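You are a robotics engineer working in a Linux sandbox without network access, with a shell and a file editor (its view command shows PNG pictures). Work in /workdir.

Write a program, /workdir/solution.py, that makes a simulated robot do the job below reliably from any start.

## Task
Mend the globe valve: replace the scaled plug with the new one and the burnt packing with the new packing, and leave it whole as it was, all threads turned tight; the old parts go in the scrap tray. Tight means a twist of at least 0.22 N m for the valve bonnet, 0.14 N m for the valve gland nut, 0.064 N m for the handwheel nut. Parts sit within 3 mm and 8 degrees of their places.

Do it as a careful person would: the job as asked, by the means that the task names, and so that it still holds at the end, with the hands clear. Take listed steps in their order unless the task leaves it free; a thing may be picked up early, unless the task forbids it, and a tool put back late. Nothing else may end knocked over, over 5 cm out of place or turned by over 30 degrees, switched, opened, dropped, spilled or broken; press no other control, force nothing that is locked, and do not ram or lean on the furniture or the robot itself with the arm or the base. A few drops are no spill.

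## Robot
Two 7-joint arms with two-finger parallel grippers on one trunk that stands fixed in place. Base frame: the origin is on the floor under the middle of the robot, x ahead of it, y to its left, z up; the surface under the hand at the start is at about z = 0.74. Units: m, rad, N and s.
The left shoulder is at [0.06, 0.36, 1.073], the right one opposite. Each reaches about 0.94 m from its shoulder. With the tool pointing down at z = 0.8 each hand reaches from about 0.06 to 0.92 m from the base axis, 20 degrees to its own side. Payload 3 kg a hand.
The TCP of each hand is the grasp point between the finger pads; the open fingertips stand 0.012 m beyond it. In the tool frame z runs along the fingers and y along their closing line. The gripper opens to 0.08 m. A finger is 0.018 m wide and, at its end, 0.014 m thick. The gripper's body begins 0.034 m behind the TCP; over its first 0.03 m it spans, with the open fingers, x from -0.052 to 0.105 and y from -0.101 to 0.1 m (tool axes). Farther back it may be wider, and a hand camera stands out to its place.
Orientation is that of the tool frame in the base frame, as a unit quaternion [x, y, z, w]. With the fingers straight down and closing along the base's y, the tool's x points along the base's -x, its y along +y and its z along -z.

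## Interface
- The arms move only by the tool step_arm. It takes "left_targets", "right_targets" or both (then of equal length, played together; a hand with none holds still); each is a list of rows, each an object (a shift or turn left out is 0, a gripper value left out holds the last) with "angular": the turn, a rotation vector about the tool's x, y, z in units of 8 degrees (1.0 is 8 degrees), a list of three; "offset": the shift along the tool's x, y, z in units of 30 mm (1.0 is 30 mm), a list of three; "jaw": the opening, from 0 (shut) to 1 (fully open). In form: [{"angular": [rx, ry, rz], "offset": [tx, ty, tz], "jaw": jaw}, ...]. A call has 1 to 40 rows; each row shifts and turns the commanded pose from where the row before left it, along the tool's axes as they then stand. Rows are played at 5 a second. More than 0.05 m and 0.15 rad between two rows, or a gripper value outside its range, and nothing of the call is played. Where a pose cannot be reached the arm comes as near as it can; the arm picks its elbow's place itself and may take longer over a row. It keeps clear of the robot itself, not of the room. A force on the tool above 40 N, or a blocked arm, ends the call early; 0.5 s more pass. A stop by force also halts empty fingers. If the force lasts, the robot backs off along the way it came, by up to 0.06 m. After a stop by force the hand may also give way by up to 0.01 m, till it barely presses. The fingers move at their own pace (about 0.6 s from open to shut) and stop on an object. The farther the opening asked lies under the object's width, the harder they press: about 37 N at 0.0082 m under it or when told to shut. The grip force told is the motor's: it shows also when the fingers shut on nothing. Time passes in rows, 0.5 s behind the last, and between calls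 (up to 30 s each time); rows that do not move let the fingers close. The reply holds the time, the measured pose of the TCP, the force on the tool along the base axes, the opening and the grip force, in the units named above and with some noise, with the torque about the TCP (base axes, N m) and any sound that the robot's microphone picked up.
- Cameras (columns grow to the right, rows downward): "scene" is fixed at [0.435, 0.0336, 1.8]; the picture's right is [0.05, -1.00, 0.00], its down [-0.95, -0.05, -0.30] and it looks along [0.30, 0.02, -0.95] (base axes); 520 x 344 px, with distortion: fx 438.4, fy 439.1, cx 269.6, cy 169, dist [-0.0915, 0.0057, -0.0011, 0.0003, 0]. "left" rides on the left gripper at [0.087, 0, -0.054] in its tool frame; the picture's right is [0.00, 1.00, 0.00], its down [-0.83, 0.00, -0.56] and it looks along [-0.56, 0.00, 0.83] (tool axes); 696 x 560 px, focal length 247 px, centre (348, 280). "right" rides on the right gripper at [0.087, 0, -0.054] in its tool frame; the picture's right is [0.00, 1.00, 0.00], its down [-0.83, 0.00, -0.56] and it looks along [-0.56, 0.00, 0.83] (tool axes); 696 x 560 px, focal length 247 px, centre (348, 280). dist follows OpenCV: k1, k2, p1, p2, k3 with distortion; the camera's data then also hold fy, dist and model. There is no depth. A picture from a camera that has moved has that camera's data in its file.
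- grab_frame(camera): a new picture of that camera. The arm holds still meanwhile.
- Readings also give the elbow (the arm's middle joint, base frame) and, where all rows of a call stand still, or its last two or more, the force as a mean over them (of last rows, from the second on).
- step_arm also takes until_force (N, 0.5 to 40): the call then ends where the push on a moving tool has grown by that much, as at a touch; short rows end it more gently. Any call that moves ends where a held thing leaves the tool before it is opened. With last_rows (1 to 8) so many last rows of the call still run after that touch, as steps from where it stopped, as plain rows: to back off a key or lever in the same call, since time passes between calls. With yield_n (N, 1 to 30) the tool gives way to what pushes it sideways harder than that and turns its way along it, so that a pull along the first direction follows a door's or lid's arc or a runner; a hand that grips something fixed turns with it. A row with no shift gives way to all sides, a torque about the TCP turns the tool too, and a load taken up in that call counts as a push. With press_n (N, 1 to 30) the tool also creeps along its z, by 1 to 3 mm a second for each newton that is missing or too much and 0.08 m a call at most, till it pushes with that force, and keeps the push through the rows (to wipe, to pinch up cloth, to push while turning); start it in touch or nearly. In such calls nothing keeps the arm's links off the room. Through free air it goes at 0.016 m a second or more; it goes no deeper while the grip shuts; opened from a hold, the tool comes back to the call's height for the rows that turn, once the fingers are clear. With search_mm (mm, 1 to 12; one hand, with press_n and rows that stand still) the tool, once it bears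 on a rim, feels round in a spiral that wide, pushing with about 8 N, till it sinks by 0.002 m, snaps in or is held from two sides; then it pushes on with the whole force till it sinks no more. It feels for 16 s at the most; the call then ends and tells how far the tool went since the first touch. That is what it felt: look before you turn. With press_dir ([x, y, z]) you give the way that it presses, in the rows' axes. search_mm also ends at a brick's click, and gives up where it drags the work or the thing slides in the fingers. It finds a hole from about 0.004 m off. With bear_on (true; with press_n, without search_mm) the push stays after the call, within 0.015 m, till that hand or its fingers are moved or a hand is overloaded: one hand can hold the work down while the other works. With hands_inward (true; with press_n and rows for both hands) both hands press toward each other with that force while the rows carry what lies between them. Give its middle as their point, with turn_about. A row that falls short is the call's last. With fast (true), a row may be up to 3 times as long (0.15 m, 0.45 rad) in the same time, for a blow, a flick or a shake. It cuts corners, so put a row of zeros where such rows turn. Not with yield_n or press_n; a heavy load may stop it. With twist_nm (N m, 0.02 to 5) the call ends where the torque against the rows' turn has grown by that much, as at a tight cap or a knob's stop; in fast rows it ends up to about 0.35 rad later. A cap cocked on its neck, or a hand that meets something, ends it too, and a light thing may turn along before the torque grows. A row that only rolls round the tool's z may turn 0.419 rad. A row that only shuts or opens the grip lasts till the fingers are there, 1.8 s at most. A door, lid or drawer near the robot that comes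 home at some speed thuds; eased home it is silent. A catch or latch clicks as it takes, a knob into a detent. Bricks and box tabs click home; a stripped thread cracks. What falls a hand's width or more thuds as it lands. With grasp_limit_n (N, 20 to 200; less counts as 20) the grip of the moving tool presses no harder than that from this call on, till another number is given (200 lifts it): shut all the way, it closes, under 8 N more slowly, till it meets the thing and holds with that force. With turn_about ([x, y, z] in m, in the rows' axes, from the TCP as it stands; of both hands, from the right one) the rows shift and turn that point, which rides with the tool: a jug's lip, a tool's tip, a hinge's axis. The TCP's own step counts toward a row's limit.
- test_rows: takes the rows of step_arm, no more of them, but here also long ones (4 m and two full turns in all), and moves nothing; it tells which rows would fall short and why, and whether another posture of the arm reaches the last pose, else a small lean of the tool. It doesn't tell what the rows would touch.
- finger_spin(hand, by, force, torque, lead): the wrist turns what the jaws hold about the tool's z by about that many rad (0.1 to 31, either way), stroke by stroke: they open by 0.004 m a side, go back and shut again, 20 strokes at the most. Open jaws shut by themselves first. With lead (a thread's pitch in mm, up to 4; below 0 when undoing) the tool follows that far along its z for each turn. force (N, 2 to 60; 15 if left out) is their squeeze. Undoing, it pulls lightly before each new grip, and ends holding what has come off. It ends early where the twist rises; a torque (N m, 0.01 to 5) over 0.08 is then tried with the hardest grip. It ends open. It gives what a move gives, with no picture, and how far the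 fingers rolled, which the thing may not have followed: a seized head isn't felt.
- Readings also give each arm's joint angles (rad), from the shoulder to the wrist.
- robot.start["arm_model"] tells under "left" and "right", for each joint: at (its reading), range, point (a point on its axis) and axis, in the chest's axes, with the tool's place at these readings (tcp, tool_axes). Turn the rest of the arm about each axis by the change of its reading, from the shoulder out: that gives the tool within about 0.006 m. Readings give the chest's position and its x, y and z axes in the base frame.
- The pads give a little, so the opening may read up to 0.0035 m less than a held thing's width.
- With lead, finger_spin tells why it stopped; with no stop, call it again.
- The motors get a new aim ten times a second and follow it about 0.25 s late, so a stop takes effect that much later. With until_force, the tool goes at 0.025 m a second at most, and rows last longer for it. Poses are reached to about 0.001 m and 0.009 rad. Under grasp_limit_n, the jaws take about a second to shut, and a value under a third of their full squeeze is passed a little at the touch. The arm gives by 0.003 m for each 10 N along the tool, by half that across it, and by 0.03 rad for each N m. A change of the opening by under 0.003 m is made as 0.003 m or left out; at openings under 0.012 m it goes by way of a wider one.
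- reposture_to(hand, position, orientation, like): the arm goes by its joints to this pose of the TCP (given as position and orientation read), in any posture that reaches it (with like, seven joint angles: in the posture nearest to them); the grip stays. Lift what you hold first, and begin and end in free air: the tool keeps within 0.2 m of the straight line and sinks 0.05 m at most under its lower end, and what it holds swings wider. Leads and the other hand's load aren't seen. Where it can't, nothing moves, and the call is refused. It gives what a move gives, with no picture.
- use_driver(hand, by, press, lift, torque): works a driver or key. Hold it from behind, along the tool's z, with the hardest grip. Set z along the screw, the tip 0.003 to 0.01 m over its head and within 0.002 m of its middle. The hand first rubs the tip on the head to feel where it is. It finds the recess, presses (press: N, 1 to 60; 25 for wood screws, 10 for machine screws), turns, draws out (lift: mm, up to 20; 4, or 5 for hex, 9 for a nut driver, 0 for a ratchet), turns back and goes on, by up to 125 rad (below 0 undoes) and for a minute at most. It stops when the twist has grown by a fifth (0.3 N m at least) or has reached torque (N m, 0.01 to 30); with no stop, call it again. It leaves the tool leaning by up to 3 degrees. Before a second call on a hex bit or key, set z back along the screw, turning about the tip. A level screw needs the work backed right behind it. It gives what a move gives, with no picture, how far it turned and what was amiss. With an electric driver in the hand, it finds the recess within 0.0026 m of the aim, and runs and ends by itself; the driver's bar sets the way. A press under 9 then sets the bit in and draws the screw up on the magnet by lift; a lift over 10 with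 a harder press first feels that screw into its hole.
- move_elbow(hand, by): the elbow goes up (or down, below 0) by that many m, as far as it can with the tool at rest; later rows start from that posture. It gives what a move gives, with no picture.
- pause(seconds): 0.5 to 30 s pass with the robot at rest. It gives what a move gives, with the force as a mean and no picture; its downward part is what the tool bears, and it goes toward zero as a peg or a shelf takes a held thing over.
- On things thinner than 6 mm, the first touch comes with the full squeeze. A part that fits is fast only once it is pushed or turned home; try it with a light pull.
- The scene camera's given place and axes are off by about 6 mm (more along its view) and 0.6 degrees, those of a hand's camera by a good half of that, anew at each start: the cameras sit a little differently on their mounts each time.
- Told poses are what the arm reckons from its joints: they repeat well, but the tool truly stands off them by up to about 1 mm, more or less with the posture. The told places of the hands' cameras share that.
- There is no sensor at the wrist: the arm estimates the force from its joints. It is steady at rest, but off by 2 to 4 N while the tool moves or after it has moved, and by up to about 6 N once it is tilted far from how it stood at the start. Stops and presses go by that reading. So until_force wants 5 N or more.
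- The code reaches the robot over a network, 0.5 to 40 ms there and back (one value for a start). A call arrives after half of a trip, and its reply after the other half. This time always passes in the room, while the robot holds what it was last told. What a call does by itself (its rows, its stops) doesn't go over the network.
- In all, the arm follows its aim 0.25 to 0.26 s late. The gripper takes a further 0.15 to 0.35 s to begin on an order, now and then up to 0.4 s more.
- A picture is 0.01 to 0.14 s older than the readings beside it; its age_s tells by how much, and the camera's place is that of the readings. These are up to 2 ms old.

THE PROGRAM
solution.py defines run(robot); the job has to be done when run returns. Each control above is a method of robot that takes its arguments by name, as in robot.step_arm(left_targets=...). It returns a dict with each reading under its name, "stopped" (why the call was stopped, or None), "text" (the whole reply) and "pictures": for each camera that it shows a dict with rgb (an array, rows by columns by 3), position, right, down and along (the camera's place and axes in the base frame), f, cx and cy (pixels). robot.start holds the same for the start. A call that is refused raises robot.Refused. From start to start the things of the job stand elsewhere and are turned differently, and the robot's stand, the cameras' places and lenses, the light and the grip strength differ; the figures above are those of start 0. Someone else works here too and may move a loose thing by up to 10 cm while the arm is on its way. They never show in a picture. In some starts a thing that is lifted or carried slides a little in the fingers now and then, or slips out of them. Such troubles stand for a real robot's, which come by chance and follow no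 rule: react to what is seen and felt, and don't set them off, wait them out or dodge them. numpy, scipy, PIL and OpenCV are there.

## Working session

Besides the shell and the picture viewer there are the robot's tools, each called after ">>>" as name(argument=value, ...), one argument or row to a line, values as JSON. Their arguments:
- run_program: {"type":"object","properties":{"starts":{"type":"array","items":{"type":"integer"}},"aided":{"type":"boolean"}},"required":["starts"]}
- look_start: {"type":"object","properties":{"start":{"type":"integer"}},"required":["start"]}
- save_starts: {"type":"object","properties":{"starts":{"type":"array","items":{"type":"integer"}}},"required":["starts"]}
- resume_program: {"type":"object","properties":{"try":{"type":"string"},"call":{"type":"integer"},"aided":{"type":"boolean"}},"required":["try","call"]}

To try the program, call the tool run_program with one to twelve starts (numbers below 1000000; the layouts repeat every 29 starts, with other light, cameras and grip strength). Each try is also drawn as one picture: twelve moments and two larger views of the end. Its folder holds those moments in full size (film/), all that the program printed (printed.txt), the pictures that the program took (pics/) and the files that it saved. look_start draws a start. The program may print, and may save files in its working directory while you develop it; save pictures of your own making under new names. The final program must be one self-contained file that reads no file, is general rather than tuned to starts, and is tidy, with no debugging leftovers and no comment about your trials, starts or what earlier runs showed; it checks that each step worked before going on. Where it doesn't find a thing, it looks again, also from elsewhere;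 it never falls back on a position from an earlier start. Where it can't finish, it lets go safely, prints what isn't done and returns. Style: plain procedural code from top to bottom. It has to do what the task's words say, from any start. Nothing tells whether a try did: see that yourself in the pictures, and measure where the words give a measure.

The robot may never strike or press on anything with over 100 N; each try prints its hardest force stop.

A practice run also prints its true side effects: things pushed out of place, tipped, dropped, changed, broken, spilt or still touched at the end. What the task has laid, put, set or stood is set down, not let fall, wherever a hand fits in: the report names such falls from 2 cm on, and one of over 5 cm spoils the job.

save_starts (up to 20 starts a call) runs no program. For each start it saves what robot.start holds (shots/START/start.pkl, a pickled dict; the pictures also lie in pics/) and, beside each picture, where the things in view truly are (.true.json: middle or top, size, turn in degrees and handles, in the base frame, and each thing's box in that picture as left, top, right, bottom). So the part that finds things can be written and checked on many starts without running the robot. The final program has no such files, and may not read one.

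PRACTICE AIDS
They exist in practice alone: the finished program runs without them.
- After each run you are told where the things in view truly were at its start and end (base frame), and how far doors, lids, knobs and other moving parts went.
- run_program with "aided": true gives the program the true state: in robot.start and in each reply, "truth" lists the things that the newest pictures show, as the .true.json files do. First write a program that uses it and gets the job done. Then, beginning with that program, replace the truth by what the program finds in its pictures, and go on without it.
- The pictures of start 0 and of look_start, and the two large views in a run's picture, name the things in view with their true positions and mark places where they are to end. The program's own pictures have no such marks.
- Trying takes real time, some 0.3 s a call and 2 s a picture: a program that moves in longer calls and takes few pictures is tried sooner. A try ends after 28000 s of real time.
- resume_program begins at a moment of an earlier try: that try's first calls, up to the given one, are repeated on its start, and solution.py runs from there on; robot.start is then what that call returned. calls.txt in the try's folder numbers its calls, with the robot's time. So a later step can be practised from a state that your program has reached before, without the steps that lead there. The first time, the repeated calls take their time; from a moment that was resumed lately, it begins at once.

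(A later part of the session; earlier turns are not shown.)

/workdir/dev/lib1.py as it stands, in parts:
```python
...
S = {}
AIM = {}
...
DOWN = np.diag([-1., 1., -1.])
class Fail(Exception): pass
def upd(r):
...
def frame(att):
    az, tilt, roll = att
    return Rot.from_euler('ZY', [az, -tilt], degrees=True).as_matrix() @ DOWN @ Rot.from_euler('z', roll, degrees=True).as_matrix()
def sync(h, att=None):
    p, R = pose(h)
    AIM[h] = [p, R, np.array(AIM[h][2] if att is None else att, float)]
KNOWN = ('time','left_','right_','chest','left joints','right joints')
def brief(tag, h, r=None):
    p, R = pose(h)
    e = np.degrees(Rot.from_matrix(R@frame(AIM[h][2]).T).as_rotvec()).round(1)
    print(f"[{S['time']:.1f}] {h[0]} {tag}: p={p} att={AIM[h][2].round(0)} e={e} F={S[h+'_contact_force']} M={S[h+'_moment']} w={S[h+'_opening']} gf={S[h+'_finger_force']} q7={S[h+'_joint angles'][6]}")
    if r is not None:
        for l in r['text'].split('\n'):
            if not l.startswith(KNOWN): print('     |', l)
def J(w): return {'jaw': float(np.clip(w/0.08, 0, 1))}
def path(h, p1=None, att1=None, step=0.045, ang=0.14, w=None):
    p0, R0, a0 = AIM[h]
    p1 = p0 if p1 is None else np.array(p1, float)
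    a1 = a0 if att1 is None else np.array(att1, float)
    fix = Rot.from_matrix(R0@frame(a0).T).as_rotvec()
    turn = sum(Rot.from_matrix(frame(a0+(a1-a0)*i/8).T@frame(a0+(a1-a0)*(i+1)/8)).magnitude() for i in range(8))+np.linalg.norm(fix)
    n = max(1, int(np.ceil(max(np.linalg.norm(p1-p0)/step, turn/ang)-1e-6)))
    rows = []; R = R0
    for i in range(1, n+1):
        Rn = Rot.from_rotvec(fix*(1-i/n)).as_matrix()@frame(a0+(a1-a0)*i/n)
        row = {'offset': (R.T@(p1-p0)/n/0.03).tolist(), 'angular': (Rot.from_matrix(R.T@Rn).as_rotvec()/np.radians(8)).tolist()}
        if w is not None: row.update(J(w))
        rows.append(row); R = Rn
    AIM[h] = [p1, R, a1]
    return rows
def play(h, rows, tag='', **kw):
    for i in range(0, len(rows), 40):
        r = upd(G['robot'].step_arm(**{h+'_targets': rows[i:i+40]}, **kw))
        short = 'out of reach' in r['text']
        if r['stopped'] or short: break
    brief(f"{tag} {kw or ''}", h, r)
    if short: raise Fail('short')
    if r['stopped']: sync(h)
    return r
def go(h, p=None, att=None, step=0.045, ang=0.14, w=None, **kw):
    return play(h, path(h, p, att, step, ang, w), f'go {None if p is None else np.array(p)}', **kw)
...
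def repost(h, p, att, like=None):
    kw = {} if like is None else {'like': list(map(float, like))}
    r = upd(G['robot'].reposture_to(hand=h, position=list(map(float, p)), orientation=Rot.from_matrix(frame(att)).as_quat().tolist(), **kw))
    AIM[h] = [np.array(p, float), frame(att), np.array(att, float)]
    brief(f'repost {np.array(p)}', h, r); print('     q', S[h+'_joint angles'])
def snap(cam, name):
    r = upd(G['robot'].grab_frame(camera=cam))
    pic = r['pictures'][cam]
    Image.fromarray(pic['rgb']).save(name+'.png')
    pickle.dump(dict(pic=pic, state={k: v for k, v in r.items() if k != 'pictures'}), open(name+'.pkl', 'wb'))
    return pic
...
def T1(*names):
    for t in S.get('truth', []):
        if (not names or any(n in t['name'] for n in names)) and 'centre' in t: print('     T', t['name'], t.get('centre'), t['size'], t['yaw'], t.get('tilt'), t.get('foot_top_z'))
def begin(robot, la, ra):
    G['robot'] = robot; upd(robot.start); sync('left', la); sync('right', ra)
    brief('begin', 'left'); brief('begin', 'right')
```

```bash
cd /workdir; tail -1 runs/017_start1/calls.txt; cut -c1-170 runs/017_start1/printed.txt | head -24
```

```text
346 650.5 s grab_frame
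[612.9] l begin: p=[ 0.6319 -0.0206  0.8365] att=[0. 0. 0.] e=[ 0.2 -0.2  0. ] F=[3.2, 0.0, -0.3] M=[-0.17, 0.36, 0.01] w=0.0109 gf=38.1 q7=0.463
[612.9] r begin: p=[ 0.607  -0.1593  0.9495] att=[80. 26.  0.] e=[-0.2  0.1  0. ] F=[-0.2, -0.5, 2.1] M=[0.09, -0.13, -0.1] w=0.0403 gf=0.1 q7=-1.702
[614.0] l jaw 0.03 : p=[ 0.6319 -0.0206  0.8365] att=[0. 0. 0.] e=[ 0.2 -0.2  0. ] F=[3.2, -0.3, -0.4] M=[-0.18, 0.37, 0.02] w=0.0301 gf=0.1 q7=0.463
[615.1] l go [ 0.631 -0.02   0.93 ] : p=[ 0.6307 -0.0192  0.9294] att=[0. 0. 0.] e=[-0.1  0.2  0. ] F=[1.1, -0.6, -0.8] M=[-0.01, 0.24, -0.06] w=0.0301 gf=0.1 q7=0.485
[618.2] l go [0.5917 0.2027 0.9324] : p=[0.5914 0.2036 0.9318] att=[-80.  46.   0.] e=[-0.2 -0.1  0.2] F=[3.7, -1.2, -3.1] M=[-0.23, 0.44, -0.26] w=0.0301 gf=0.0 q7=-2.18
     T scaled plug [0.65, -0.3, 0.769] [0.021, 0.021, 0.05] -89.0 0 [0.744, 0.794]
[621.1] r go [ 0.4  -0.12  0.93] : p=[ 0.3999 -0.1201  0.9292] att=[0. 0. 0.] e=[ 0.  -0.1 -0.1] F=[0.7, 0.2, 1.1] M=[-0.13, 0.05, -0.37] w=0.0352 gf=0.2 q7=0.653
[623.0] r go [ 0.4   -0.12   0.805] : p=[ 0.4006 -0.1199  0.8045] att=[0. 0. 0.] e=[ 0.1 -0.2 -0.1] F=[-0.9, 0.4, 0.9] M=[-0.12, -0.1, -0.1] w=0.0352 gf=0.0 q7=0.508
[624.1] r jaw 0 : p=[ 0.4005 -0.1198  0.8045] att=[0. 0. 0.] e=[ 0.1 -0.2 -0.1] F=[-0.9, 0.1, 1.0] M=[-0.02, -0.11, -0.16] w=0.0099 gf=38.1 q7=0.508
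[625.3] r go [ 0.4  -0.12  0.93] : p=[ 0.4003 -0.12    0.9295] att=[0. 0. 0.] e=[ 0.  -0.1 -0.1] F=[-0.2, 0.9, -1.0] M=[-0.24, -0.18, -0.12] w=0.0099 gf=37.8 q7=0.66
[626.6] r go [ 0.55 -0.08  0.95] {'fast': True}: p=[ 0.5507 -0.0799  0.95  ] att=[  0.   0. -90.] e=[ 0.1  0.1 -0.2] F=[-0.2, 0.6, -1.1] M=[-0.17, -0.18, 0.04] w=0.0099 g
[628.1] r go [ 0.631 -0.02   0.93 ] {'fast': True}: p=[ 0.6311 -0.0194  0.9293] att=[   0.    0. -180.] e=[-0.  -0.1 -0.2] F=[0.0, 0.5, 0.5] M=[-0.22, -0.03, -0.12] w=0.0
[628.8] r go [ 0.631 -0.02   0.91 ] : p=[ 0.6312 -0.0204  0.9101] att=[   0.    0. -180.] e=[-0.  -0.1 -0.2] F=[-1.2, 0.1, 0.8] M=[-0.2, -0.28, -0.03] w=0.0099 gf=38.4 q7
     T new plug [0.631, -0.02, 0.813] [0.021, 0.021, 0.05] 74.0 0 [0.788, 0.838]
     T valve spindle [0.632, -0.021, 0.891] [0.018, 0.018, 0.092] -90.0 0 [0.845, 0.937]
     T scaled plug [0.65, -0.3, 0.769] [0.021, 0.021, 0.05] -89.0 0 [0.744, 0.794]
[631.8] r go [ 0.631 -0.02   0.884] {'until_force': 6}: p=[ 0.6309 -0.02    0.8885] att=[   0.    0. -180.] e=[ 0.   0.  -0.2] F=[0.2, -0.3, 0.9] M=[-0.16, 0.07, -0.16] w
     | stopped in row 9 (right hand): the force on the tool changed by as much as was asked; the commanded pose now lies on the row's line, as far along as the tool got
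[632.9] r jaw 0.035 : p=[ 0.6309 -0.02    0.8884] att=[   0.    0. -180.] e=[ 0.   0.  -0.2] F=[0.3, -0.4, 0.8] M=[-0.17, 0.08, -0.16] w=0.0349 gf=0.0 q7=-2.625
     T new plug [0.631, -0.02, 0.813] [0.021, 0.021, 0.05] 74.0 0 [0.788, 0.838]
     T valve spindle [0.632, -0.02, 0.87] [0.018, 0.018, 0.092] -90.0 0 [0.824, 0.915]
     T scaled plug [0.65, -0.3, 0.769] [0.021, 0.021, 0.05] -89.0 0 [0.744, 0.794]
[634.1] r go [ 0.631 -0.02   0.96 ] : p=[ 0.6309 -0.0195  0.9594] att=[   0.    0. -180.] e=[-0.  -0.1  0.3] F=[0.7, 0.2, 1.1] M=[-0.14, -0.08, -0.11] w=0.0349 gf=0.1 q7=
[636.2] r go [0.47 0.   0.96] : p=[ 0.47   -0.0005  0.9597] att=[ -35.   38. -180.] e=[-0.   0.1  0. ] F=[0.2, -1.8, 2.6] M=[0.12, 0.06, -0.2] w=0.0499 gf=0.1 q7=-1.059
```

```bash
cd /workdir; cat dev/lib1.py > solution.py; cat >> solution.py <<'EOF'
def run(robot):
    t0 = time.time()
    begin(robot, (0, 0, 0), (0, 0, 0))
    h = 'right'
    go('left', [0.45, 0.4, 1.1])
    go(h, None, (0, 0, -180), ang=0.44, fast=True)
    B = np.array([0.62, -0.05, 1.0])
    def at(az): return B - 0.005*frame((az, 38, -180))[:, 2]
    go(h, at(20), (20, 38, -180))
    def orbit(a1, dz=0, ang=10):
        nonlocal B
        a0 = AIM[h][2][0]; n = int(np.ceil(abs(a1-a0)/ang)); rows = []
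        for i in range(1, n+1):
            B = B+[0, 0, dz/n]
            a = a0+(a1-a0)*i/n
            rows += path(h, at(a), (a, 38, -180), ang=0.44)
        return rows
    for ang in (20, 10):
        for i in range(4):
            play(h, orbit(-60, ang=ang), 'back', fast=True); print('ERR', ang, (np.array(S['right_position'])-AIM[h][0])*1000)
            play(h, orbit(60, ang=ang), 'turn', fast=True); print('ERR', ang, (np.array(S['right_position'])-AIM[h][0])*1000)
    print('REAL', t0, time.time())
EOF
```

```text
(no output)
```

>>> run_program(
  starts=[1,2,3,4],
  aided=true,
)

```text
start 1: the program ran to its end; ended at 53 s after 19 calls; force stops 0; side effects: none; picture: runs/018_start1/film.png
truly, at the start (base frame, m): new plug middle [0.574, 0.22, 0.774], turned 75.0 degrees; new packing middle [0.648, 0.367, 0.745], turned 31.0 degrees; red handwheel middle [0.635, -0.02, 0.9], turned -90.0 degrees; wheel washer middle [0.635, -0.02, 0.907], turned -90.0 degrees; valve bonnet middle [0.635, -0.02, 0.836], turned -90.0 degrees; valve gland nut middle [0.635, -0.02, 0.868], turned -90.0 degrees; handwheel nut middle [0.635, -0.02, 0.916], turned -90.0 degrees; globe scrap top [0.661, -0.273, 0.744], turned -114.0 degrees; scrap tray middle [0.661, -0.273, 0.751], turned -114.0 degrees; valve spares board middle [0.622, 0.217, 0.75], turned -85.0 degrees; globe valve body middle [0.635, -0.02, 0.781], turned -90.0 degrees
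truly, at the end (base frame, m): new plug middle [0.574, 0.22, 0.774], turned 75.0 degrees; new packing middle [0.648, 0.367, 0.745], turned 31.0 degrees; valve spindle middle [0.635, -0.02, 0.87], turned -90.0 degrees; red handwheel middle [0.635, -0.02, 0.9], turned -90.0 degrees; wheel washer middle [0.635, -0.02, 0.907], turned -90.0 degrees; valve bonnet middle [0.635, -0.02, 0.836], turned -90.0 degrees; valve gland nut middle [0.635, -0.02, 0.868], turned -90.0 degrees; handwheel nut middle [0.635, -0.02, 0.916], turned -90.0 degrees; globe scrap top [0.661, -0.273, 0.744], turned -114.0 degrees; globe valve body middle [0.635, -0.02, 0.781], turned -90.0 degrees; globe valve leaflet middle [0.886, -0.049, 0.873], turned -84.0 degrees; scrap tray middle [0.661, -0.273, 0.751], turned -114.0 degrees; valve spares board middle [0.622, 0.217, 0.75], turned -85.0 degrees
-0.22, -0.29] w=0.08 gf=0.0 q7=-3.552
ERR 20 [-0.9608 -0.5341 -0.2401]
[17.2] r back {'fast': True}: p=[ 0.6173 -0.047   1.0041] att=[ -60.   38. -180.] e=[0.1 0.1 0.1] F=[0.6, -0.6, 1.9] M=[0.13, 0.07, -0.09] w=0.08 gf=0.1 q7=-1.112
ERR 20 [-1.1608  0.3341  0.1599]
[20.3] r turn {'fast': True}: p=[ 0.6168 -0.0516  1.003 ] att=[  60.   38. -180.] e=[ 0.2  0.2 -0.3] F=[-0.7, 0.4, 1.5] M=[-0.11, -0.12, -0.23] w=0.08 gf=0.0 q7=-3.459
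ERR 20 [-1.6608  1.0659 -0.9401]
[23.2] r back {'fast': True}: p=[ 0.6167 -0.0489  1.0024] att=[ -60.   38. -180.] e=[0.2 0.1 0.3] F=[2.1, -0.8, 1.7] M=[0.07, 0.39, -0.23] w=0.08 gf=0.0 q7=-1.079
ERR 20 [-1.7608 -1.5659 -1.5401]
[26.2] r turn {'fast': True}: p=[ 0.6163 -0.0518  1.0029] att=[  60.   38. -180.] e=[-0.   0.  -0.3] F=[-1.0, -0.2, 1.8] M=[0.0, -0.21, -0.19] w=0.08 gf=0.1 q7=-3.41
ERR 20 [-2.1608  0.8659 -1.0401]
[29.9] r back {'fast': True}: p=[ 0.6166 -0.0484  1.003 ] att=[ -60.   38. -180.] e=[ 0.2 -0.1  0. ] F=[0.5, 0.1, 0.6] M=[-0.05, 0.04, -0.25] w=0.08 gf=0.0 q7=-1.035
ERR 10 [-1.8608 -1.0659 -0.9401]
[32.9] r turn {'fast': True}: p=[ 0.6159 -0.0539  1.0038] att=[  60.   38. -180.] e=[-0.1 -0.  -0. ] F=[-0.3, 0.3, 2.4] M=[-0.03, -0.06, -0.09] w=0.08 gf=0.0 q7=-3.358
ERR 10 [-2.5608 -1.2341 -0.1401]
[35.8] r back {'fast': True}: p=[ 0.6145 -0.0486  1.0036] att=[ -60.   38. -180.] e=[-0.1 -0.2 -0. ] F=[1.2, -1.8, 1.0] M=[0.1, 0.01, -0.12] w=0.08 gf=0.1 q7=-1.031
ERR 10 [-3.9608 -1.2659 -0.3401]
[39.5] r turn {'fast': True}: p=[ 0.6141 -0.0523  1.0034] att=[  60.   38. -180.] e=[-0.3 -0.  -0.2] F=[-0.5, -0.6, 1.3] M=[0.07, -0.2, -0.06] w=0.08 gf=0.2 q7=-3.372
ERR 10 [-4.3608  0.3659 -0.5401]
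[43.2] r back {'fast': True}: p=[ 0.6146 -0.0489  1.0036] att=[ -60.   38. -180.] e=[-0.1 -0.2 -0. ] F=[0.4, 0.2, 1.3] M=[-0.11, 0.16, -0.25] w=0.08 gf=0.0 q7=-1.03
ERR 10 [-3.8608 -1.5659 -0.3401]
[46.1] r turn {'fast': True}: p=[ 0.6136 -0.0534  1.004 ] att=[  60.   38. -180.] e=[-0.  -0.2  0. ] F=[-0.8, 0.7, 1.9] M=[-0.04, -0.2, -0.26] w=0.08 gf=0.1 q7=-3.365
ERR 10 [-4.8608 -0.7341  0.0599]
[49.1] r back {'fast': True}: p=[ 0.6135 -0.0482  1.0036] att=[ -60.   38. -180.] e=[-0.   0.2 -0.4] F=[1.0, -0.8, 1.1] M=[0.05, 0.26, -0.2] w=0.08 gf=0.1 q7=-1.037
ERR 10 [-4.9608 -0.8659 -0.3401]
[52.8] r turn {'fast': True}: p=[ 0.6134 -0.0518  1.0034] att=[  60.   38. -180.] e=[-0.2  0.   0.1] F=[-0.8, 0.8, 1.2] M=[-0.06, -0.3, -0.24] w=0.08 gf=0.0 q7=-3.381
ERR 10 [-5.0608  0.8659 -0.5401]
REAL 1798413092.2236497 1798413128.4637048

start 2: the program ran to its end; ended at 53 s after 19 calls; force stops 0; side effects: none; picture: runs/018_start2/film.png
truly, at the start (base frame, m): new plug middle [0.761, 0.09, 0.765], turned -78.0 degrees; new packing middle [0.726, 0.356, 0.754], turned 167.0 degrees; valve spindle middle [0.635, 0.03, 0.87], turned -90.0 degrees; red handwheel middle [0.635, 0.03, 0.9], turned -90.0 degrees; wheel washer middle [0.635, 0.03, 0.907], turned -90.0 degrees; valve bonnet middle [0.635, 0.03, 0.836], turned -90.0 degrees; valve gland nut middle [0.635, 0.03, 0.868], turned -90.0 degrees; handwheel nut middle [0.635, 0.03, 0.916], turned -90.0 degrees; globe scrap top [0.659, -0.198, 0.744], turned -100.0 degrees; scrap tray middle [0.659, -0.198, 0.751], turned -100.0 degrees; globe valve body middle [0.635, 0.03, 0.781], turned -90.0 degrees; valve spares board middle [0.644, 0.311, 0.75], turned -74.0 degrees
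truly, at the end (base frame, m): new plug middle [0.761, 0.09, 0.765], turned -78.0 degrees; new packing middle [0.726, 0.356, 0.754], turned 167.0 degrees; red handwheel middle [0.635, 0.03, 0.9], turned -90.0 degrees; wheel washer middle [0.635, 0.03, 0.907], turned -90.0 degrees; valve bonnet middle [0.635, 0.03, 0.836], turned -90.0 degrees; valve gland nut middle [0.635, 0.03, 0.868], turned -90.0 degrees; handwheel nut middle [0.635, 0.03, 0.916], turned -90.0 degrees; globe scrap top [0.659, -0.198, 0.744], turned -100.0 degrees; globe valve body middle [0.635, 0.03, 0.781], turned -90.0 degrees; scrap tray middle [0.659, -0.198, 0.751], turned -100.0 degrees; globe valve leaflet middle [0.895, 0.031, 0.873], turned -87.0 degrees; valve spares board middle [0.644, 0.311, 0.75], turned -74.0 degrees
=0.08 gf=0.2 q7=-3.543
ERR 20 [-0.8608 -0.2341 -1.1401]
[18.4] r back {'fast': True}: p=[ 0.6175 -0.0477  1.0032] att=[ -60.   38. -180.] e=[-0.3 -0.  -0.1] F=[-0.1, 1.6, -1.6] M=[-0.31, 0.27, 0.0] w=0.08 gf=0.0 q7=-1.105
ERR 20 [-0.9608 -0.3659 -0.7401]
[21.4] r turn {'fast': True}: p=[ 0.6172 -0.0518  1.0036] att=[  60.   38. -180.] e=[-0.1 -0.  -0. ] F=[0.6, -2.6, 3.1] M=[-0.24, -0.09, -0.01] w=0.08 gf=0.1 q7=-3.485
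ERR 20 [-1.2608  0.8659 -0.3401]
[24.4] r back {'fast': True}: p=[ 0.6166 -0.0482  1.0027] att=[ -60.   38. -180.] e=[-0.   0.3  0.1] F=[-0.2, 1.5, -0.7] M=[-0.22, 0.38, -0.04] w=0.08 gf=0.0 q7=-1.094
ERR 20 [-1.8608 -0.8659 -1.2401]
[27.4] r turn {'fast': True}: p=[ 0.6164 -0.0522  1.0027] att=[  60.   38. -180.] e=[ 0.2  0.  -0.2] F=[-0.5, -1.6, 0.3] M=[-0.12, -0.03, -0.05] w=0.08 gf=0.0 q7=-3.451
ERR 20 [-2.0608  0.4659 -1.2401]
[30.3] r back {'fast': True}: p=[ 0.6157 -0.0473  1.0031] att=[ -60.   38. -180.] e=[ 0.   0.2 -0.3] F=[-1.0, 0.5, -2.5] M=[-0.14, -0.02, -0.18] w=0.08 gf=0.1 q7=-1.059
ERR 10 [-2.7608  0.0341 -0.8401]
[33.4] r turn {'fast': True}: p=[ 0.6155 -0.0534  1.0029] att=[  60.   38. -180.] e=[ 0.2  0.1 -0. ] F=[0.2, -2.2, 1.6] M=[-0.14, 0.07, 0.13] w=0.08 gf=0.1 q7=-3.382
ERR 10 [-2.9608 -0.7341 -1.0401]
[36.3] r back {'fast': True}: p=[ 0.6155 -0.0476  1.0027] att=[ -60.   38. -180.] e=[ 0.   0.2 -0.3] F=[-0.1, -0.4, -2.1] M=[-0.11, 0.27, 0.03] w=0.08 gf=0.0 q7=-1.033
ERR 10 [-2.9608 -0.2659 -1.2401]
[39.2] r turn {'fast': True}: p=[ 0.6141 -0.0507  1.0038] att=[  60.   38. -180.] e=[-0.2 -0.1 -0. ] F=[0.9, -0.4, -0.2] M=[-0.11, -0.13, 0.21] w=0.08 gf=0.1 q7=-3.365
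ERR 10 [-4.3608  1.9659 -0.1401]
[42.9] r back {'fast': True}: p=[ 0.6149 -0.0483  1.0034] att=[ -60.   38. -180.] e=[ 0.  -0.   0.1] F=[0.3, 1.4, -3.0] M=[-0.28, 0.13, 0.0] w=0.08 gf=0.0 q7=-1.042
ERR 10 [-3.5608 -0.9659 -0.5401]
[46.6] r turn {'fast': True}: p=[ 0.6132 -0.0525  1.0028] att=[  60.   38. -180.] e=[-0.   0.2 -0.1] F=[1.5, -3.1, 1.2] M=[-0.03, -0.13, 0.25] w=0.08 gf=0.2 q7=-3.365
ERR 10 [-5.2608  0.1659 -1.1401]
[49.6] r back {'fast': True}: p=[ 0.6128 -0.0472  1.0023] att=[ -60.   38. -180.] e=[-0.1  0.2  0. ] F=[-1.2, -0.4, -4.1] M=[-0.17, 0.15, 0.09] w=0.08 gf=0.0 q7=-1.04
ERR 10 [-5.6608  0.1341 -1.6401]
[52.7] r turn {'fast': True}: p=[ 0.6127 -0.0528  1.0027] att=[  60.   38. -180.] e=[-0.1 -0.   0.2] F=[1.2, -3.4, 1.3] M=[0.05, -0.06, 0.2] w=0.08 gf=0.0 q7=-3.355
ERR 10 [-5.7608 -0.1341 -1.2401]
REAL 1798413092.328605 1798413128.7629495

start 3: the program ran to its end; ended at 54 s after 19 calls; force stops 0; side effects: none; picture: runs/018_start3/film.png
truly, at the start (base frame, m): new plug middle [0.679, 0.36, 0.774], turned 156.0 degrees; new packing middle [0.908, 0.369, 0.745], turned 25.0 degrees; red handwheel middle [0.735, 0.08, 0.9], turned -90.0 degrees; wheel washer middle [0.735, 0.08, 0.907], turned -90.0 degrees; valve bonnet middle [0.735, 0.08, 0.836], turned -90.0 degrees; valve gland nut middle [0.735, 0.08, 0.868], turned -90.0 degrees; handwheel nut middle [0.735, 0.08, 0.916], turned -90.0 degrees; globe scrap top [0.745, -0.167, 0.744], turned -54.0 degrees; scrap tray middle [0.745, -0.167, 0.751], turned -54.0 degrees
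truly, at the end (base frame, m): new plug middle [0.679, 0.36, 0.774], turned 156.0 degrees; new packing middle [0.908, 0.369, 0.745], turned 25.0 degrees; valve spindle middle [0.735, 0.08, 0.87], turned -90.0 degrees; red handwheel middle [0.735, 0.08, 0.9], turned -90.0 degrees; wheel washer middle [0.735, 0.08, 0.907], turned -90.0 degrees; valve bonnet middle [0.735, 0.08, 0.836], turned -90.0 degrees; valve gland nut middle [0.735, 0.08, 0.868], turned -90.0 degrees; handwheel nut middle [0.735, 0.08, 0.916], turned -90.0 degrees; globe scrap top [0.745, -0.167, 0.744], turned -54.0 degrees; globe valve body middle [0.735, 0.08, 0.781], turned -90.0 degrees; scrap tray middle [0.745, -0.167, 0.751], turned -54.0 degrees; globe valve leaflet middle [0.987, 0.035, 0.873], turned -90.0 degrees
0.05, -0.15, -0.21] w=0.08 gf=0.0 q7=-3.449
ERR 20 [-0.9608  0.5659 -1.2401]
[18.9] r back {'fast': True}: p=[ 0.6181 -0.048   1.0029] att=[ -60.   38. -180.] e=[-0.2 -0.1  0.4] F=[0.2, -2.0, -0.1] M=[0.12, 0.28, 0.24] w=0.08 gf=0.0 q7=-1.072
ERR 20 [-0.3608 -0.6659 -1.0401]
[21.4] r turn {'fast': True}: p=[ 0.6171 -0.0537  1.0032] att=[  60.   38. -180.] e=[0.1 0.2 0.1] F=[0.9, 1.9, 2.3] M=[-0.19, 0.05, -0.15] w=0.08 gf=0.0 q7=-3.403
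ERR 20 [-1.3608 -1.0341 -0.7401]
[23.6] r back {'fast': True}: p=[ 0.6171 -0.0483  1.0032] att=[ -60.   38. -180.] e=[-0.1 -0.  -0.3] F=[-0.8, -2.0, 0.9] M=[0.26, 0.05, 0.17] w=0.08 gf=0.1 q7=-1.065
ERR 20 [-1.3608 -0.9659 -0.7401]
[26.0] r turn {'fast': True}: p=[ 0.6174 -0.0544  1.0027] att=[  60.   38. -180.] e=[-0.  -0.  -0.1] F=[0.3, 0.3, 2.6] M=[-0.25, 0.14, -0.13] w=0.08 gf=0.1 q7=-3.391
ERR 20 [-1.0608 -1.7341 -1.2401]
[29.7] r back {'fast': True}: p=[ 0.6163 -0.0481  1.0036] att=[ -60.   38. -180.] e=[-0.1 -0.2 -0. ] F=[0.3, -0.5, 0.8] M=[0.03, 0.15, 0.12] w=0.08 gf=0.0 q7=-1.033
ERR 10 [-2.1608 -0.7659 -0.3401]
[33.4] r turn {'fast': True}: p=[ 0.6155 -0.0518  1.0029] att=[  60.   38. -180.] e=[ 0.1  0.1 -0. ] F=[0.6, 0.9, 0.8] M=[-0.19, -0.02, -0.11] w=0.08 gf=0.1 q7=-3.356
ERR 10 [-2.9608  0.8659 -1.0401]
[37.1] r back {'fast': True}: p=[ 0.6151 -0.0476  1.0028] att=[ -60.   38. -180.] e=[-0.2  0.1 -0.1] F=[-1.2, -1.5, 1.5] M=[0.32, -0.05, 0.2] w=0.08 gf=0.0 q7=-1.037
ERR 10 [-3.3608 -0.2659 -1.1401]
[40.9] r turn {'fast': True}: p=[ 0.6144 -0.0525  1.0022] att=[  60.   38. -180.] e=[0. 0. 0.] F=[0.5, 2.0, 0.0] M=[-0.28, -0.19, -0.21] w=0.08 gf=0.0 q7=-3.381
ERR 10 [-4.0608  0.1659 -1.7401]
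[44.6] r back {'fast': True}: p=[ 0.6146 -0.048   1.0027] att=[ -60.   38. -180.] e=[-0.2  0.1  0. ] F=[0.2, -1.2, -0.6] M=[0.14, 0.05, 0.12] w=0.08 gf=0.2 q7=-1.035
ERR 10 [-3.8608 -0.6659 -1.2401]
[47.5] r turn {'fast': True}: p=[ 0.6136 -0.0521  1.0045] att=[  60.   38. -180.] e=[-0.1 -0.2  0.3] F=[-1.3, 1.6, 1.6] M=[-0.23, -0.08, -0.2] w=0.08 gf=0.1 q7=-3.363
ERR 10 [-4.8608  0.5659  0.5599]
[50.5] r back {'fast': True}: p=[ 0.6131 -0.0485  1.0026] att=[ -60.   38. -180.] e=[ 0.1 -0.  -0.4] F=[0.6, -2.2, -0.4] M=[0.38, 0.24, 0.04] w=0.08 gf=0.1 q7=-1.031
ERR 10 [-5.3608 -1.1659 -1.3401]
[53.7] r turn {'fast': True}: p=[ 0.6134 -0.0533  1.0033] att=[  60.   38. -180.] e=[-0.   0.1  0. ] F=[0.6, 0.4, 2.0] M=[-0.18, 0.09, 0.05] w=0.08 gf=0.1 q7=-3.379
ERR 10 [-5.0608 -0.6341 -0.6401]
REAL 1798413092.1919117 1798413129.1139107

start 4: the program ran to its end; ended at 53 s after 19 calls; force stops 0; side effects: none; picture: runs/018_start4/film.png
truly, at the start (base frame, m): new plug middle [0.821, 0.319, 0.765], turned 92.0 degrees; new packing middle [0.576, 0.137, 0.745], turned 3.0 degrees; valve spindle middle [0.685, 0.03, 0.87], turned -90.0 degrees; red handwheel middle [0.685, 0.03, 0.9], turned -90.0 degrees; wheel washer middle [0.685, 0.03, 0.907], turned -90.0 degrees; valve bonnet middle [0.685, 0.03, 0.836], turned -90.0 degrees; valve gland nut middle [0.685, 0.03, 0.868], turned -90.0 degrees; handwheel nut middle [0.685, 0.03, 0.916], turned -90.0 degrees; globe scrap top [0.716, -0.218, 0.744], turned -74.0 degrees; scrap tray middle [0.716, -0.218, 0.751], turned -74.0 degrees; valve spares board middle [0.661, 0.311, 0.75], turned -102.0 degrees; globe valve body middle [0.685, 0.03, 0.781], turned -90.0 degrees
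truly, at the end (base frame, m): new plug middle [0.821, 0.319, 0.765], turned 92.0 degrees; new packing middle [0.576, 0.137, 0.745], turned 3.0 degrees; red handwheel middle [0.685, 0.03, 0.9], turned -90.0 degrees; wheel washer middle [0.685, 0.03, 0.907], turned -90.0 degrees; valve bonnet middle [0.685, 0.03, 0.836], turned -90.0 degrees; valve gland nut middle [0.685, 0.03, 0.868], turned -90.0 degrees; handwheel nut middle [0.685, 0.03, 0.916], turned -90.0 degrees; globe scrap top [0.716, -0.218, 0.744], turned -74.0 degrees; globe valve body middle [0.685, 0.03, 0.781], turned -90.0 degrees; scrap tray middle [0.716, -0.218, 0.751], turned -74.0 degrees; globe valve leaflet middle [0.944, 0.015, 0.873], turned -94.0 degrees; valve spares board middle [0.661, 0.311, 0.75], turned -102.0 degrees
89
ERR 20 [-1.2608 -0.0341 -1.3401]
[18.4] r back {'fast': True}: p=[ 0.6175 -0.0467  1.0035] att=[ -60.   38. -180.] e=[ 0.   0.2 -0.2] F=[4.8, -1.8, -0.6] M=[-0.06, 0.44, -0.19] w=0.0799 gf=0.1 q7=-1.087
ERR 20 [-0.9608  0.6341 -0.4401]
[21.3] r turn {'fast': True}: p=[ 0.6169 -0.0517  1.003 ] att=[  60.   38. -180.] e=[ 0.2 -0.  -0.1] F=[0.6, 0.4, -1.3] M=[0.12, -0.17, 0.22] w=0.0799 gf=0.0 q7=-3.449
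ERR 20 [-1.5608  0.9659 -0.9401]
[23.5] r back {'fast': True}: p=[ 0.617  -0.0471  1.0037] att=[ -60.   38. -180.] e=[ 0.1 -0.  -0.5] F=[4.1, 0.0, -1.4] M=[-0.2, 0.43, -0.25] w=0.0799 gf=0.0 q7=-1.066
ERR 20 [-1.4608  0.2341 -0.2401]
[25.8] r turn {'fast': True}: p=[ 0.616  -0.0527  1.0031] att=[  60.   38. -180.] e=[-0.1 -0.  -0. ] F=[2.3, -1.0, -2.2] M=[0.15, -0.12, 0.34] w=0.0799 gf=0.1 q7=-3.402
ERR 20 [-2.4608 -0.0341 -0.8401]
[29.5] r back {'fast': True}: p=[ 0.6167 -0.0483  1.0028] att=[ -60.   38. -180.] e=[-0.3 -0.  -0.1] F=[3.1, 0.2, -1.8] M=[-0.37, 0.37, -0.13] w=0.0799 gf=0.1 q7=-1.038
ERR 10 [-1.7608 -0.9659 -1.1401]
[32.5] r turn {'fast': True}: p=[ 0.616  -0.0541  1.0041] att=[  60.   38. -180.] e=[-0.3 -0.   0.1] F=[-0.6, -0.6, -2.3] M=[0.01, -0.24, 0.03] w=0.0799 gf=0.0 q7=-3.379
ERR 10 [-2.4608 -1.4341  0.1599]
[35.5] r back {'fast': True}: p=[ 0.6148 -0.0481  1.0037] att=[ -60.   38. -180.] e=[ 0.1 -0.1 -0.2] F=[1.4, -0.7, -1.1] M=[-0.24, 0.16, -0.01] w=0.0799 gf=0.1 q7=-1.028
ERR 10 [-3.6608 -0.7659 -0.2401]
[39.2] r turn {'fast': True}: p=[ 0.6145 -0.0527  1.0023] att=[  60.   38. -180.] e=[ 0.  -0.1 -0.3] F=[1.7, -1.3, -3.2] M=[0.2, -0.13, 0.38] w=0.0799 gf=0.0 q7=-3.344
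ERR 10 [-3.9608 -0.0341 -1.6401]
[42.2] r back {'fast': True}: p=[ 0.6135 -0.0483  1.0027] att=[ -60.   38. -180.] e=[-0.  -0.2 -0.3] F=[4.2, 0.9, -2.1] M=[-0.5, 0.37, -0.31] w=0.0799 gf=0.0 q7=-1.03
ERR 10 [-4.9608 -0.9659 -1.2401]
[45.8] r turn {'fast': True}: p=[ 0.6133 -0.0517  1.0029] att=[  60.   38. -180.] e=[ 0.1  0.1 -0.3] F=[1.9, -1.3, -1.2] M=[0.24, -0.07, 0.45] w=0.0799 gf=0.1 q7=-3.362
ERR 10 [-5.1608  0.9659 -1.0401]
[49.5] r back {'fast': True}: p=[ 0.6132 -0.0485  1.0033] att=[ -60.   38. -180.] e=[-0.1  0.2 -0.1] F=[2.4, -0.6, -1.6] M=[-0.15, 0.22, -0.2] w=0.0799 gf=0.1 q7=-1.03
ERR 10 [-5.2608 -1.1659 -0.6401]
[53.2] r turn {'fast': True}: p=[ 0.6122 -0.0518  1.0035] att=[  60.   38. -180.] e=[-0.3  0.1 -0.2] F=[1.2, -1.2, -1.7] M=[0.24, -0.21, 0.25] w=0.0799 gf=0.0 q7=-3.349
ERR 10 [-6.2608  0.8659 -0.4401]
REAL 1798413091.5420244 1798413127.2761881
```

```bash
cd /workdir; ls runs | tail -5; grep REAL runs/*/printed.txt; grep ERR runs/018*/printed.txt
```

```text
017_start1
018_start1
018_start2
018_start3
018_start4
runs/018_start1/printed.txt:REAL 1798413092.2236497 1798413128.4637048
runs/018_start2/printed.txt:REAL 1798413092.328605 1798413128.7629495
runs/018_start3/printed.txt:REAL 1798413092.1919117 1798413129.1139107
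runs/018_start4/printed.txt:REAL 1798413091.5420244 1798413127.2761881
runs/018_start1/printed.txt:ERR 20 [-0.1608 -0.1659 -0.3401]
runs/018_start1/printed.txt:ERR 20 [-0.6608 -0.5341  0.9599]
runs/018_start1/printed.txt:ERR 20 [-0.5608 -0.0659  0.7599]
runs/018_start1/printed.txt:ERR 20 [-0.9608 -0.5341 -0.2401]
runs/018_start1/printed.txt:ERR 20 [-1.1608  0.3341  0.1599]
runs/018_start1/printed.txt:ERR 20 [-1.6608  1.0659 -0.9401]
runs/018_start1/printed.txt:ERR 20 [-1.7608 -1.5659 -1.5401]
runs/018_start1/printed.txt:ERR 20 [-2.1608  0.8659 -1.0401]
runs/018_start1/printed.txt:ERR 10 [-1.8608 -1.0659 -0.9401]
runs/018_start1/printed.txt:ERR 10 [-2.5608 -1.2341 -0.1401]
runs/018_start1/printed.txt:ERR 10 [-3.9608 -1.2659 -0.3401]
runs/018_start1/printed.txt:ERR 10 [-4.3608  0.3659 -0.5401]
runs/018_start1/printed.txt:ERR 10 [-3.8608 -1.5659 -0.3401]
runs/018_start1/printed.txt:ERR 10 [-4.8608 -0.7341  0.0599]
runs/018_start1/printed.txt:ERR 10 [-4.9608 -0.8659 -0.3401]
runs/018_start1/printed.txt:ERR 10 [-5.0608  0.8659 -0.5401]
runs/018_start2/printed.txt:ERR 20 [-0.5608 -1.1659 -0.2401]
runs/018_start2/printed.txt:ERR 20 [-0.6608  1.0659 -0.0401]
runs/018_start2/printed.txt:ERR 20 [-0.8608  0.1341  0.0599]
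runs/018_start2/printed.txt:ERR 20 [-0.8608 -0.2341 -1.1401]
runs/018_start2/printed.txt:ERR 20 [-0.9608 -0.3659 -0.7401]
runs/018_start2/printed.txt:ERR 20 [-1.2608  0.8659 -0.3401]
runs/018_start2/printed.txt:ERR 20 [-1.8608 -0.8659 -1.2401]
runs/018_start2/printed.txt:ERR 20 [-2.0608  0.4659 -1.2401]
runs/018_start2/printed.txt:ERR 10 [-2.7608  0.0341 -0.8401]
runs/018_start2/printed.txt:ERR 10 [-2.9608 -0.7341 -1.0401]
runs/018_start2/printed.txt:ERR 10 [-2.9608 -0.2659 -1.2401]
runs/018_start2/printed.txt:ERR 10 [-4.3608  1.9659 -0.1401]
runs/018_start2/printed.txt:ERR 10 [-3.5608 -0.9659 -0.5401]
runs/018_start2/printed.txt:ERR 10 [-5.2608  0.1659 -1.1401]
runs/018_start2/printed.txt:ERR 10 [-5.6608  0.1341 -1.6401]
runs/018_start2/printed.txt:ERR 10 [-5.7608 -0.1341 -1.2401]
runs/018_start3/printed.txt:ERR 20 [ 0.0392 -0.0659 -0.2401]
runs/018_start3/printed.txt:ERR 20 [-0.5608  1.1659  0.0599]
runs/018_start3/printed.txt:ERR 20 [ 0.2392 -0.8659 -0.6401]
runs/018_start3/printed.txt:ERR 20 [-0.9608  0.5659 -1.2401]
runs/018_start3/printed.txt:ERR 20 [-0.3608 -0.6659 -1.0401]
runs/018_start3/printed.txt:ERR 20 [-1.3608 -1.0341 -0.7401]
runs/018_start3/printed.txt:ERR 20 [-1.3608 -0.9659 -0.7401]
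runs/018_start3/printed.txt:ERR 20 [-1.0608 -1.7341 -1.2401]
runs/018_start3/printed.txt:ERR 10 [-2.1608 -0.7659 -0.3401]
runs/018_start3/printed.txt:ERR 10 [-2.9608  0.8659 -1.0401]
runs/018_start3/printed.txt:ERR 10 [-3.3608 -0.2659 -1.1401]
runs/018_start3/printed.txt:ERR 10 [-4.0608  0.1659 -1.7401]
runs/018_start3/printed.txt:ERR 10 [-3.8608 -0.6659 -1.2401]
runs/018_start3/printed.txt:ERR 10 [-4.8608  0.5659  0.5599]
runs/018_start3/printed.txt:ERR 10 [-5.3608 -1.1659 -1.3401]
runs/018_start3/printed.txt:ERR 10 [-5.0608 -0.6341 -0.6401]
runs/018_start4/printed.txt:ERR 20 [-0.4608 -0.2659 -0.2401]
runs/018_start4/printed.txt:ERR 20 [-1.0608 -0.2341 -1.0401]
runs/018_start4/printed.txt:ERR 20 [-0.4608 -0.2659 -1.0401]
runs/018_start4/printed.txt:ERR 20 [-1.2608 -0.0341 -1.3401]
runs/018_start4/printed.txt:ERR 20 [-0.9608  0.6341 -0.4401]
runs/018_start4/printed.txt:ERR 20 [-1.5608  0.9659 -0.9401]
runs/018_start4/printed.txt:ERR 20 [-1.4608  0.2341 -0.2401]
runs/018_start4/printed.txt:ERR 20 [-2.4608 -0.0341 -0.8401]
runs/018_start4/printed.txt:ERR 10 [-1.7608 -0.9659 -1.1401]
runs/018_start4/printed.txt:ERR 10 [-2.4608 -1.4341  0.1599]
runs/018_start4/printed.txt:ERR 10 [-3.6608 -0.7659 -0.2401]
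runs/018_start4/printed.txt:ERR 10 [-3.9608 -0.0341 -1.6401]
runs/018_start4/printed.txt:ERR 10 [-4.9608 -0.9659 -1.2401]
runs/018_start4/printed.txt:ERR 10 [-5.1608  0.9659 -1.0401]
runs/018_start4/printed.txt:ERR 10 [-5.2608 -1.1659 -0.6401]
runs/018_start4/printed.txt:ERR 10 [-6.2608  0.8659 -0.4401]
```

```bash
cd /workdir; python - <<'EOF'
s = open('dev/lib1.py').read()
a = s.index('def path('); b = s.index('def play(')
s = s[:a] + '''CMD = {}
def row_to(h, p, R, w=None):
    p0, R0 = CMD[h]
    d = np.round(R0.T@(p-p0), 4); a = np.round(Rot.from_matrix(R0.T@R).as_rotvec(), 3)
    CMD[h] = [p0+R0@d, R0@Rot.from_rotvec(a).as_matrix()]
    row = {'offset': (d/0.03).tolist(), 'angular': (a/np.radians(8)).tolist()}
    if w is not None: row.update(J(w))
    return row
def path(h, p1=None, att1=None, step=0.045, ang=0.14, w=None):
    p0, R0, a0 = AIM[h]
    p1 = p0 if p1 is None else np.array(p1, float)
    a1 = a0 if att1 is None else np.array(att1, float)
    fix = Rot.from_matrix(R0@frame(a0).T).as_rotvec()
    turn = sum(Rot.from_matrix(frame(a0+(a1-a0)*i/8).T@frame(a0+(a1-a0)*(i+1)/8)).magnitude() for i in range(8))+np.linalg.norm(fix)
    n = max(1, int(np.ceil(max(np.linalg.norm(p1-p0)/step, turn/ang)-1e-6)))
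    rows = [row_to(h, p0+(p1-p0)*i/n, Rot.from_rotvec(fix*(1-i/n)).as_matrix()@frame(a0+(a1-a0)*i/n), w) for i in range(1, n+1)]
    AIM[h] = [p1, frame(a1), a1]
    return rows
''' + s[b:]
s = s.replace("    AIM[h] = [p, R, np.array(AIM[h][2] if att is None else att, float)]\n", "    AIM[h] = [p, R, np.array(AIM[h][2] if att is None else att, float)]; CMD[h] = [p, R]\n")
s = s.replace("    AIM[h] = [np.array(p, float), frame(att), np.array(att, float)]\n", "    AIM[h] = [np.array(p, float), frame(att), np.array(att, float)]; CMD[h] = AIM[h][:2]\n")
s = s.replace("class Fail", "import builtins\nLOG = open('log.txt', 'a')\ndef print(*a): builtins.print(*a, file=LOG, flush=True)\nclass Fail")
s = s.replace("e={e} F=", "d={((p-AIM[h][0])*1000).round(1)} e={e} F=")
open('dev/lib2.py','w').write(s)
EOF
cat dev/lib2.py > solution.py; cat >> solution.py <<'EOF'
def run(robot):
    begin(robot, (-80, 46, 0), (50, 38, -180))
    h = 'right'
    B = np.array([0.631, -0.020, 0.850])
    def at(az): return B - 0.005*frame((az, 38, -180))[:, 2]
    def orbit(a1, dz=0, ang=10):
        nonlocal B
        a0 = AIM[h][2][0]; n = int(np.ceil(abs(a1-a0)/ang)); rows = []
        for i in range(1, n+1):
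            B = B+[0, 0, dz/n]
            a = a0+(a1-a0)*i/n
            rows += path(h, at(a), (a, 38, -180), ang=0.44)
        return rows
    for i in range(12):
        r = play(h, orbit(-55, -0.00045, ang=15), 'turn', fast=True, twist_nm=0.35)
        snap(h, f'k{i}'); T1('bonnet', 'body')
        if r['stopped']: break
        play(h, [J(0.04)]+orbit(55, ang=22)+[J(0)], 'back', fast=True)
EOF
```

```text
(no output)
```

>>> resume_program(
  try="017_start1",
  call=346,
  aided=true,
)

```text
start 1: the program ran to its end; ended at 725 s after 36 calls; force stops 0; side effects: globe bonnet is still touched; picture: runs/019_start1/film.png
truly, at the start (base frame, m): new plug middle [0.574, 0.22, 0.774], turned 75.0 degrees; new packing middle [0.648, 0.367, 0.745], turned 31.0 degrees; red handwheel middle [0.635, -0.02, 0.9], turned -90.0 degrees; wheel washer middle [0.635, -0.02, 0.907], turned -90.0 degrees; valve bonnet middle [0.635, -0.02, 0.836], turned -90.0 degrees; valve gland nut middle [0.635, -0.02, 0.868], turned -90.0 degrees; handwheel nut middle [0.635, -0.02, 0.916], turned -90.0 degrees; globe scrap top [0.661, -0.273, 0.744], turned -114.0 degrees; scrap tray middle [0.661, -0.273, 0.751], turned -114.0 degrees; valve spares board middle [0.622, 0.217, 0.75], turned -85.0 degrees; globe valve body middle [0.635, -0.02, 0.781], turned -90.0 degrees
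truly, at the end (base frame, m): valve spindle middle [0.629, -0.022, 0.87], turned -92.0 degrees; gland follower middle [0.43, -0.201, 0.744], turned -89.0 degrees; red handwheel middle [0.5, -0.101, 0.745], turned -89.0 degrees; wheel washer middle [0.499, -0.101, 0.752], turned -90.0 degrees; valve bonnet middle [0.629, -0.022, 0.838], turned 33.0 degrees; valve gland nut middle [0.5, -0.281, 0.756], turned 90.0 degrees; handwheel nut middle [0.5, -0.201, 0.746], turned -90.0 degrees; scaled plug middle [0.65, -0.3, 0.769], turned -89.0 degrees; burnt packing middle [0.664, -0.273, 0.749], turned -96.0 degrees; globe scrap top [0.661, -0.273, 0.744], turned -114.0 degrees; globe valve body middle [0.629, -0.022, 0.781], turned -91.0 degrees; valve spares board middle [0.622, 0.217, 0.75], turned -85.0 degrees; globe valve leaflet middle [0.886, -0.049, 0.873], turned -84.0 degrees; scrap tray middle [0.661, -0.273, 0.751], turned -114.0 degrees
```

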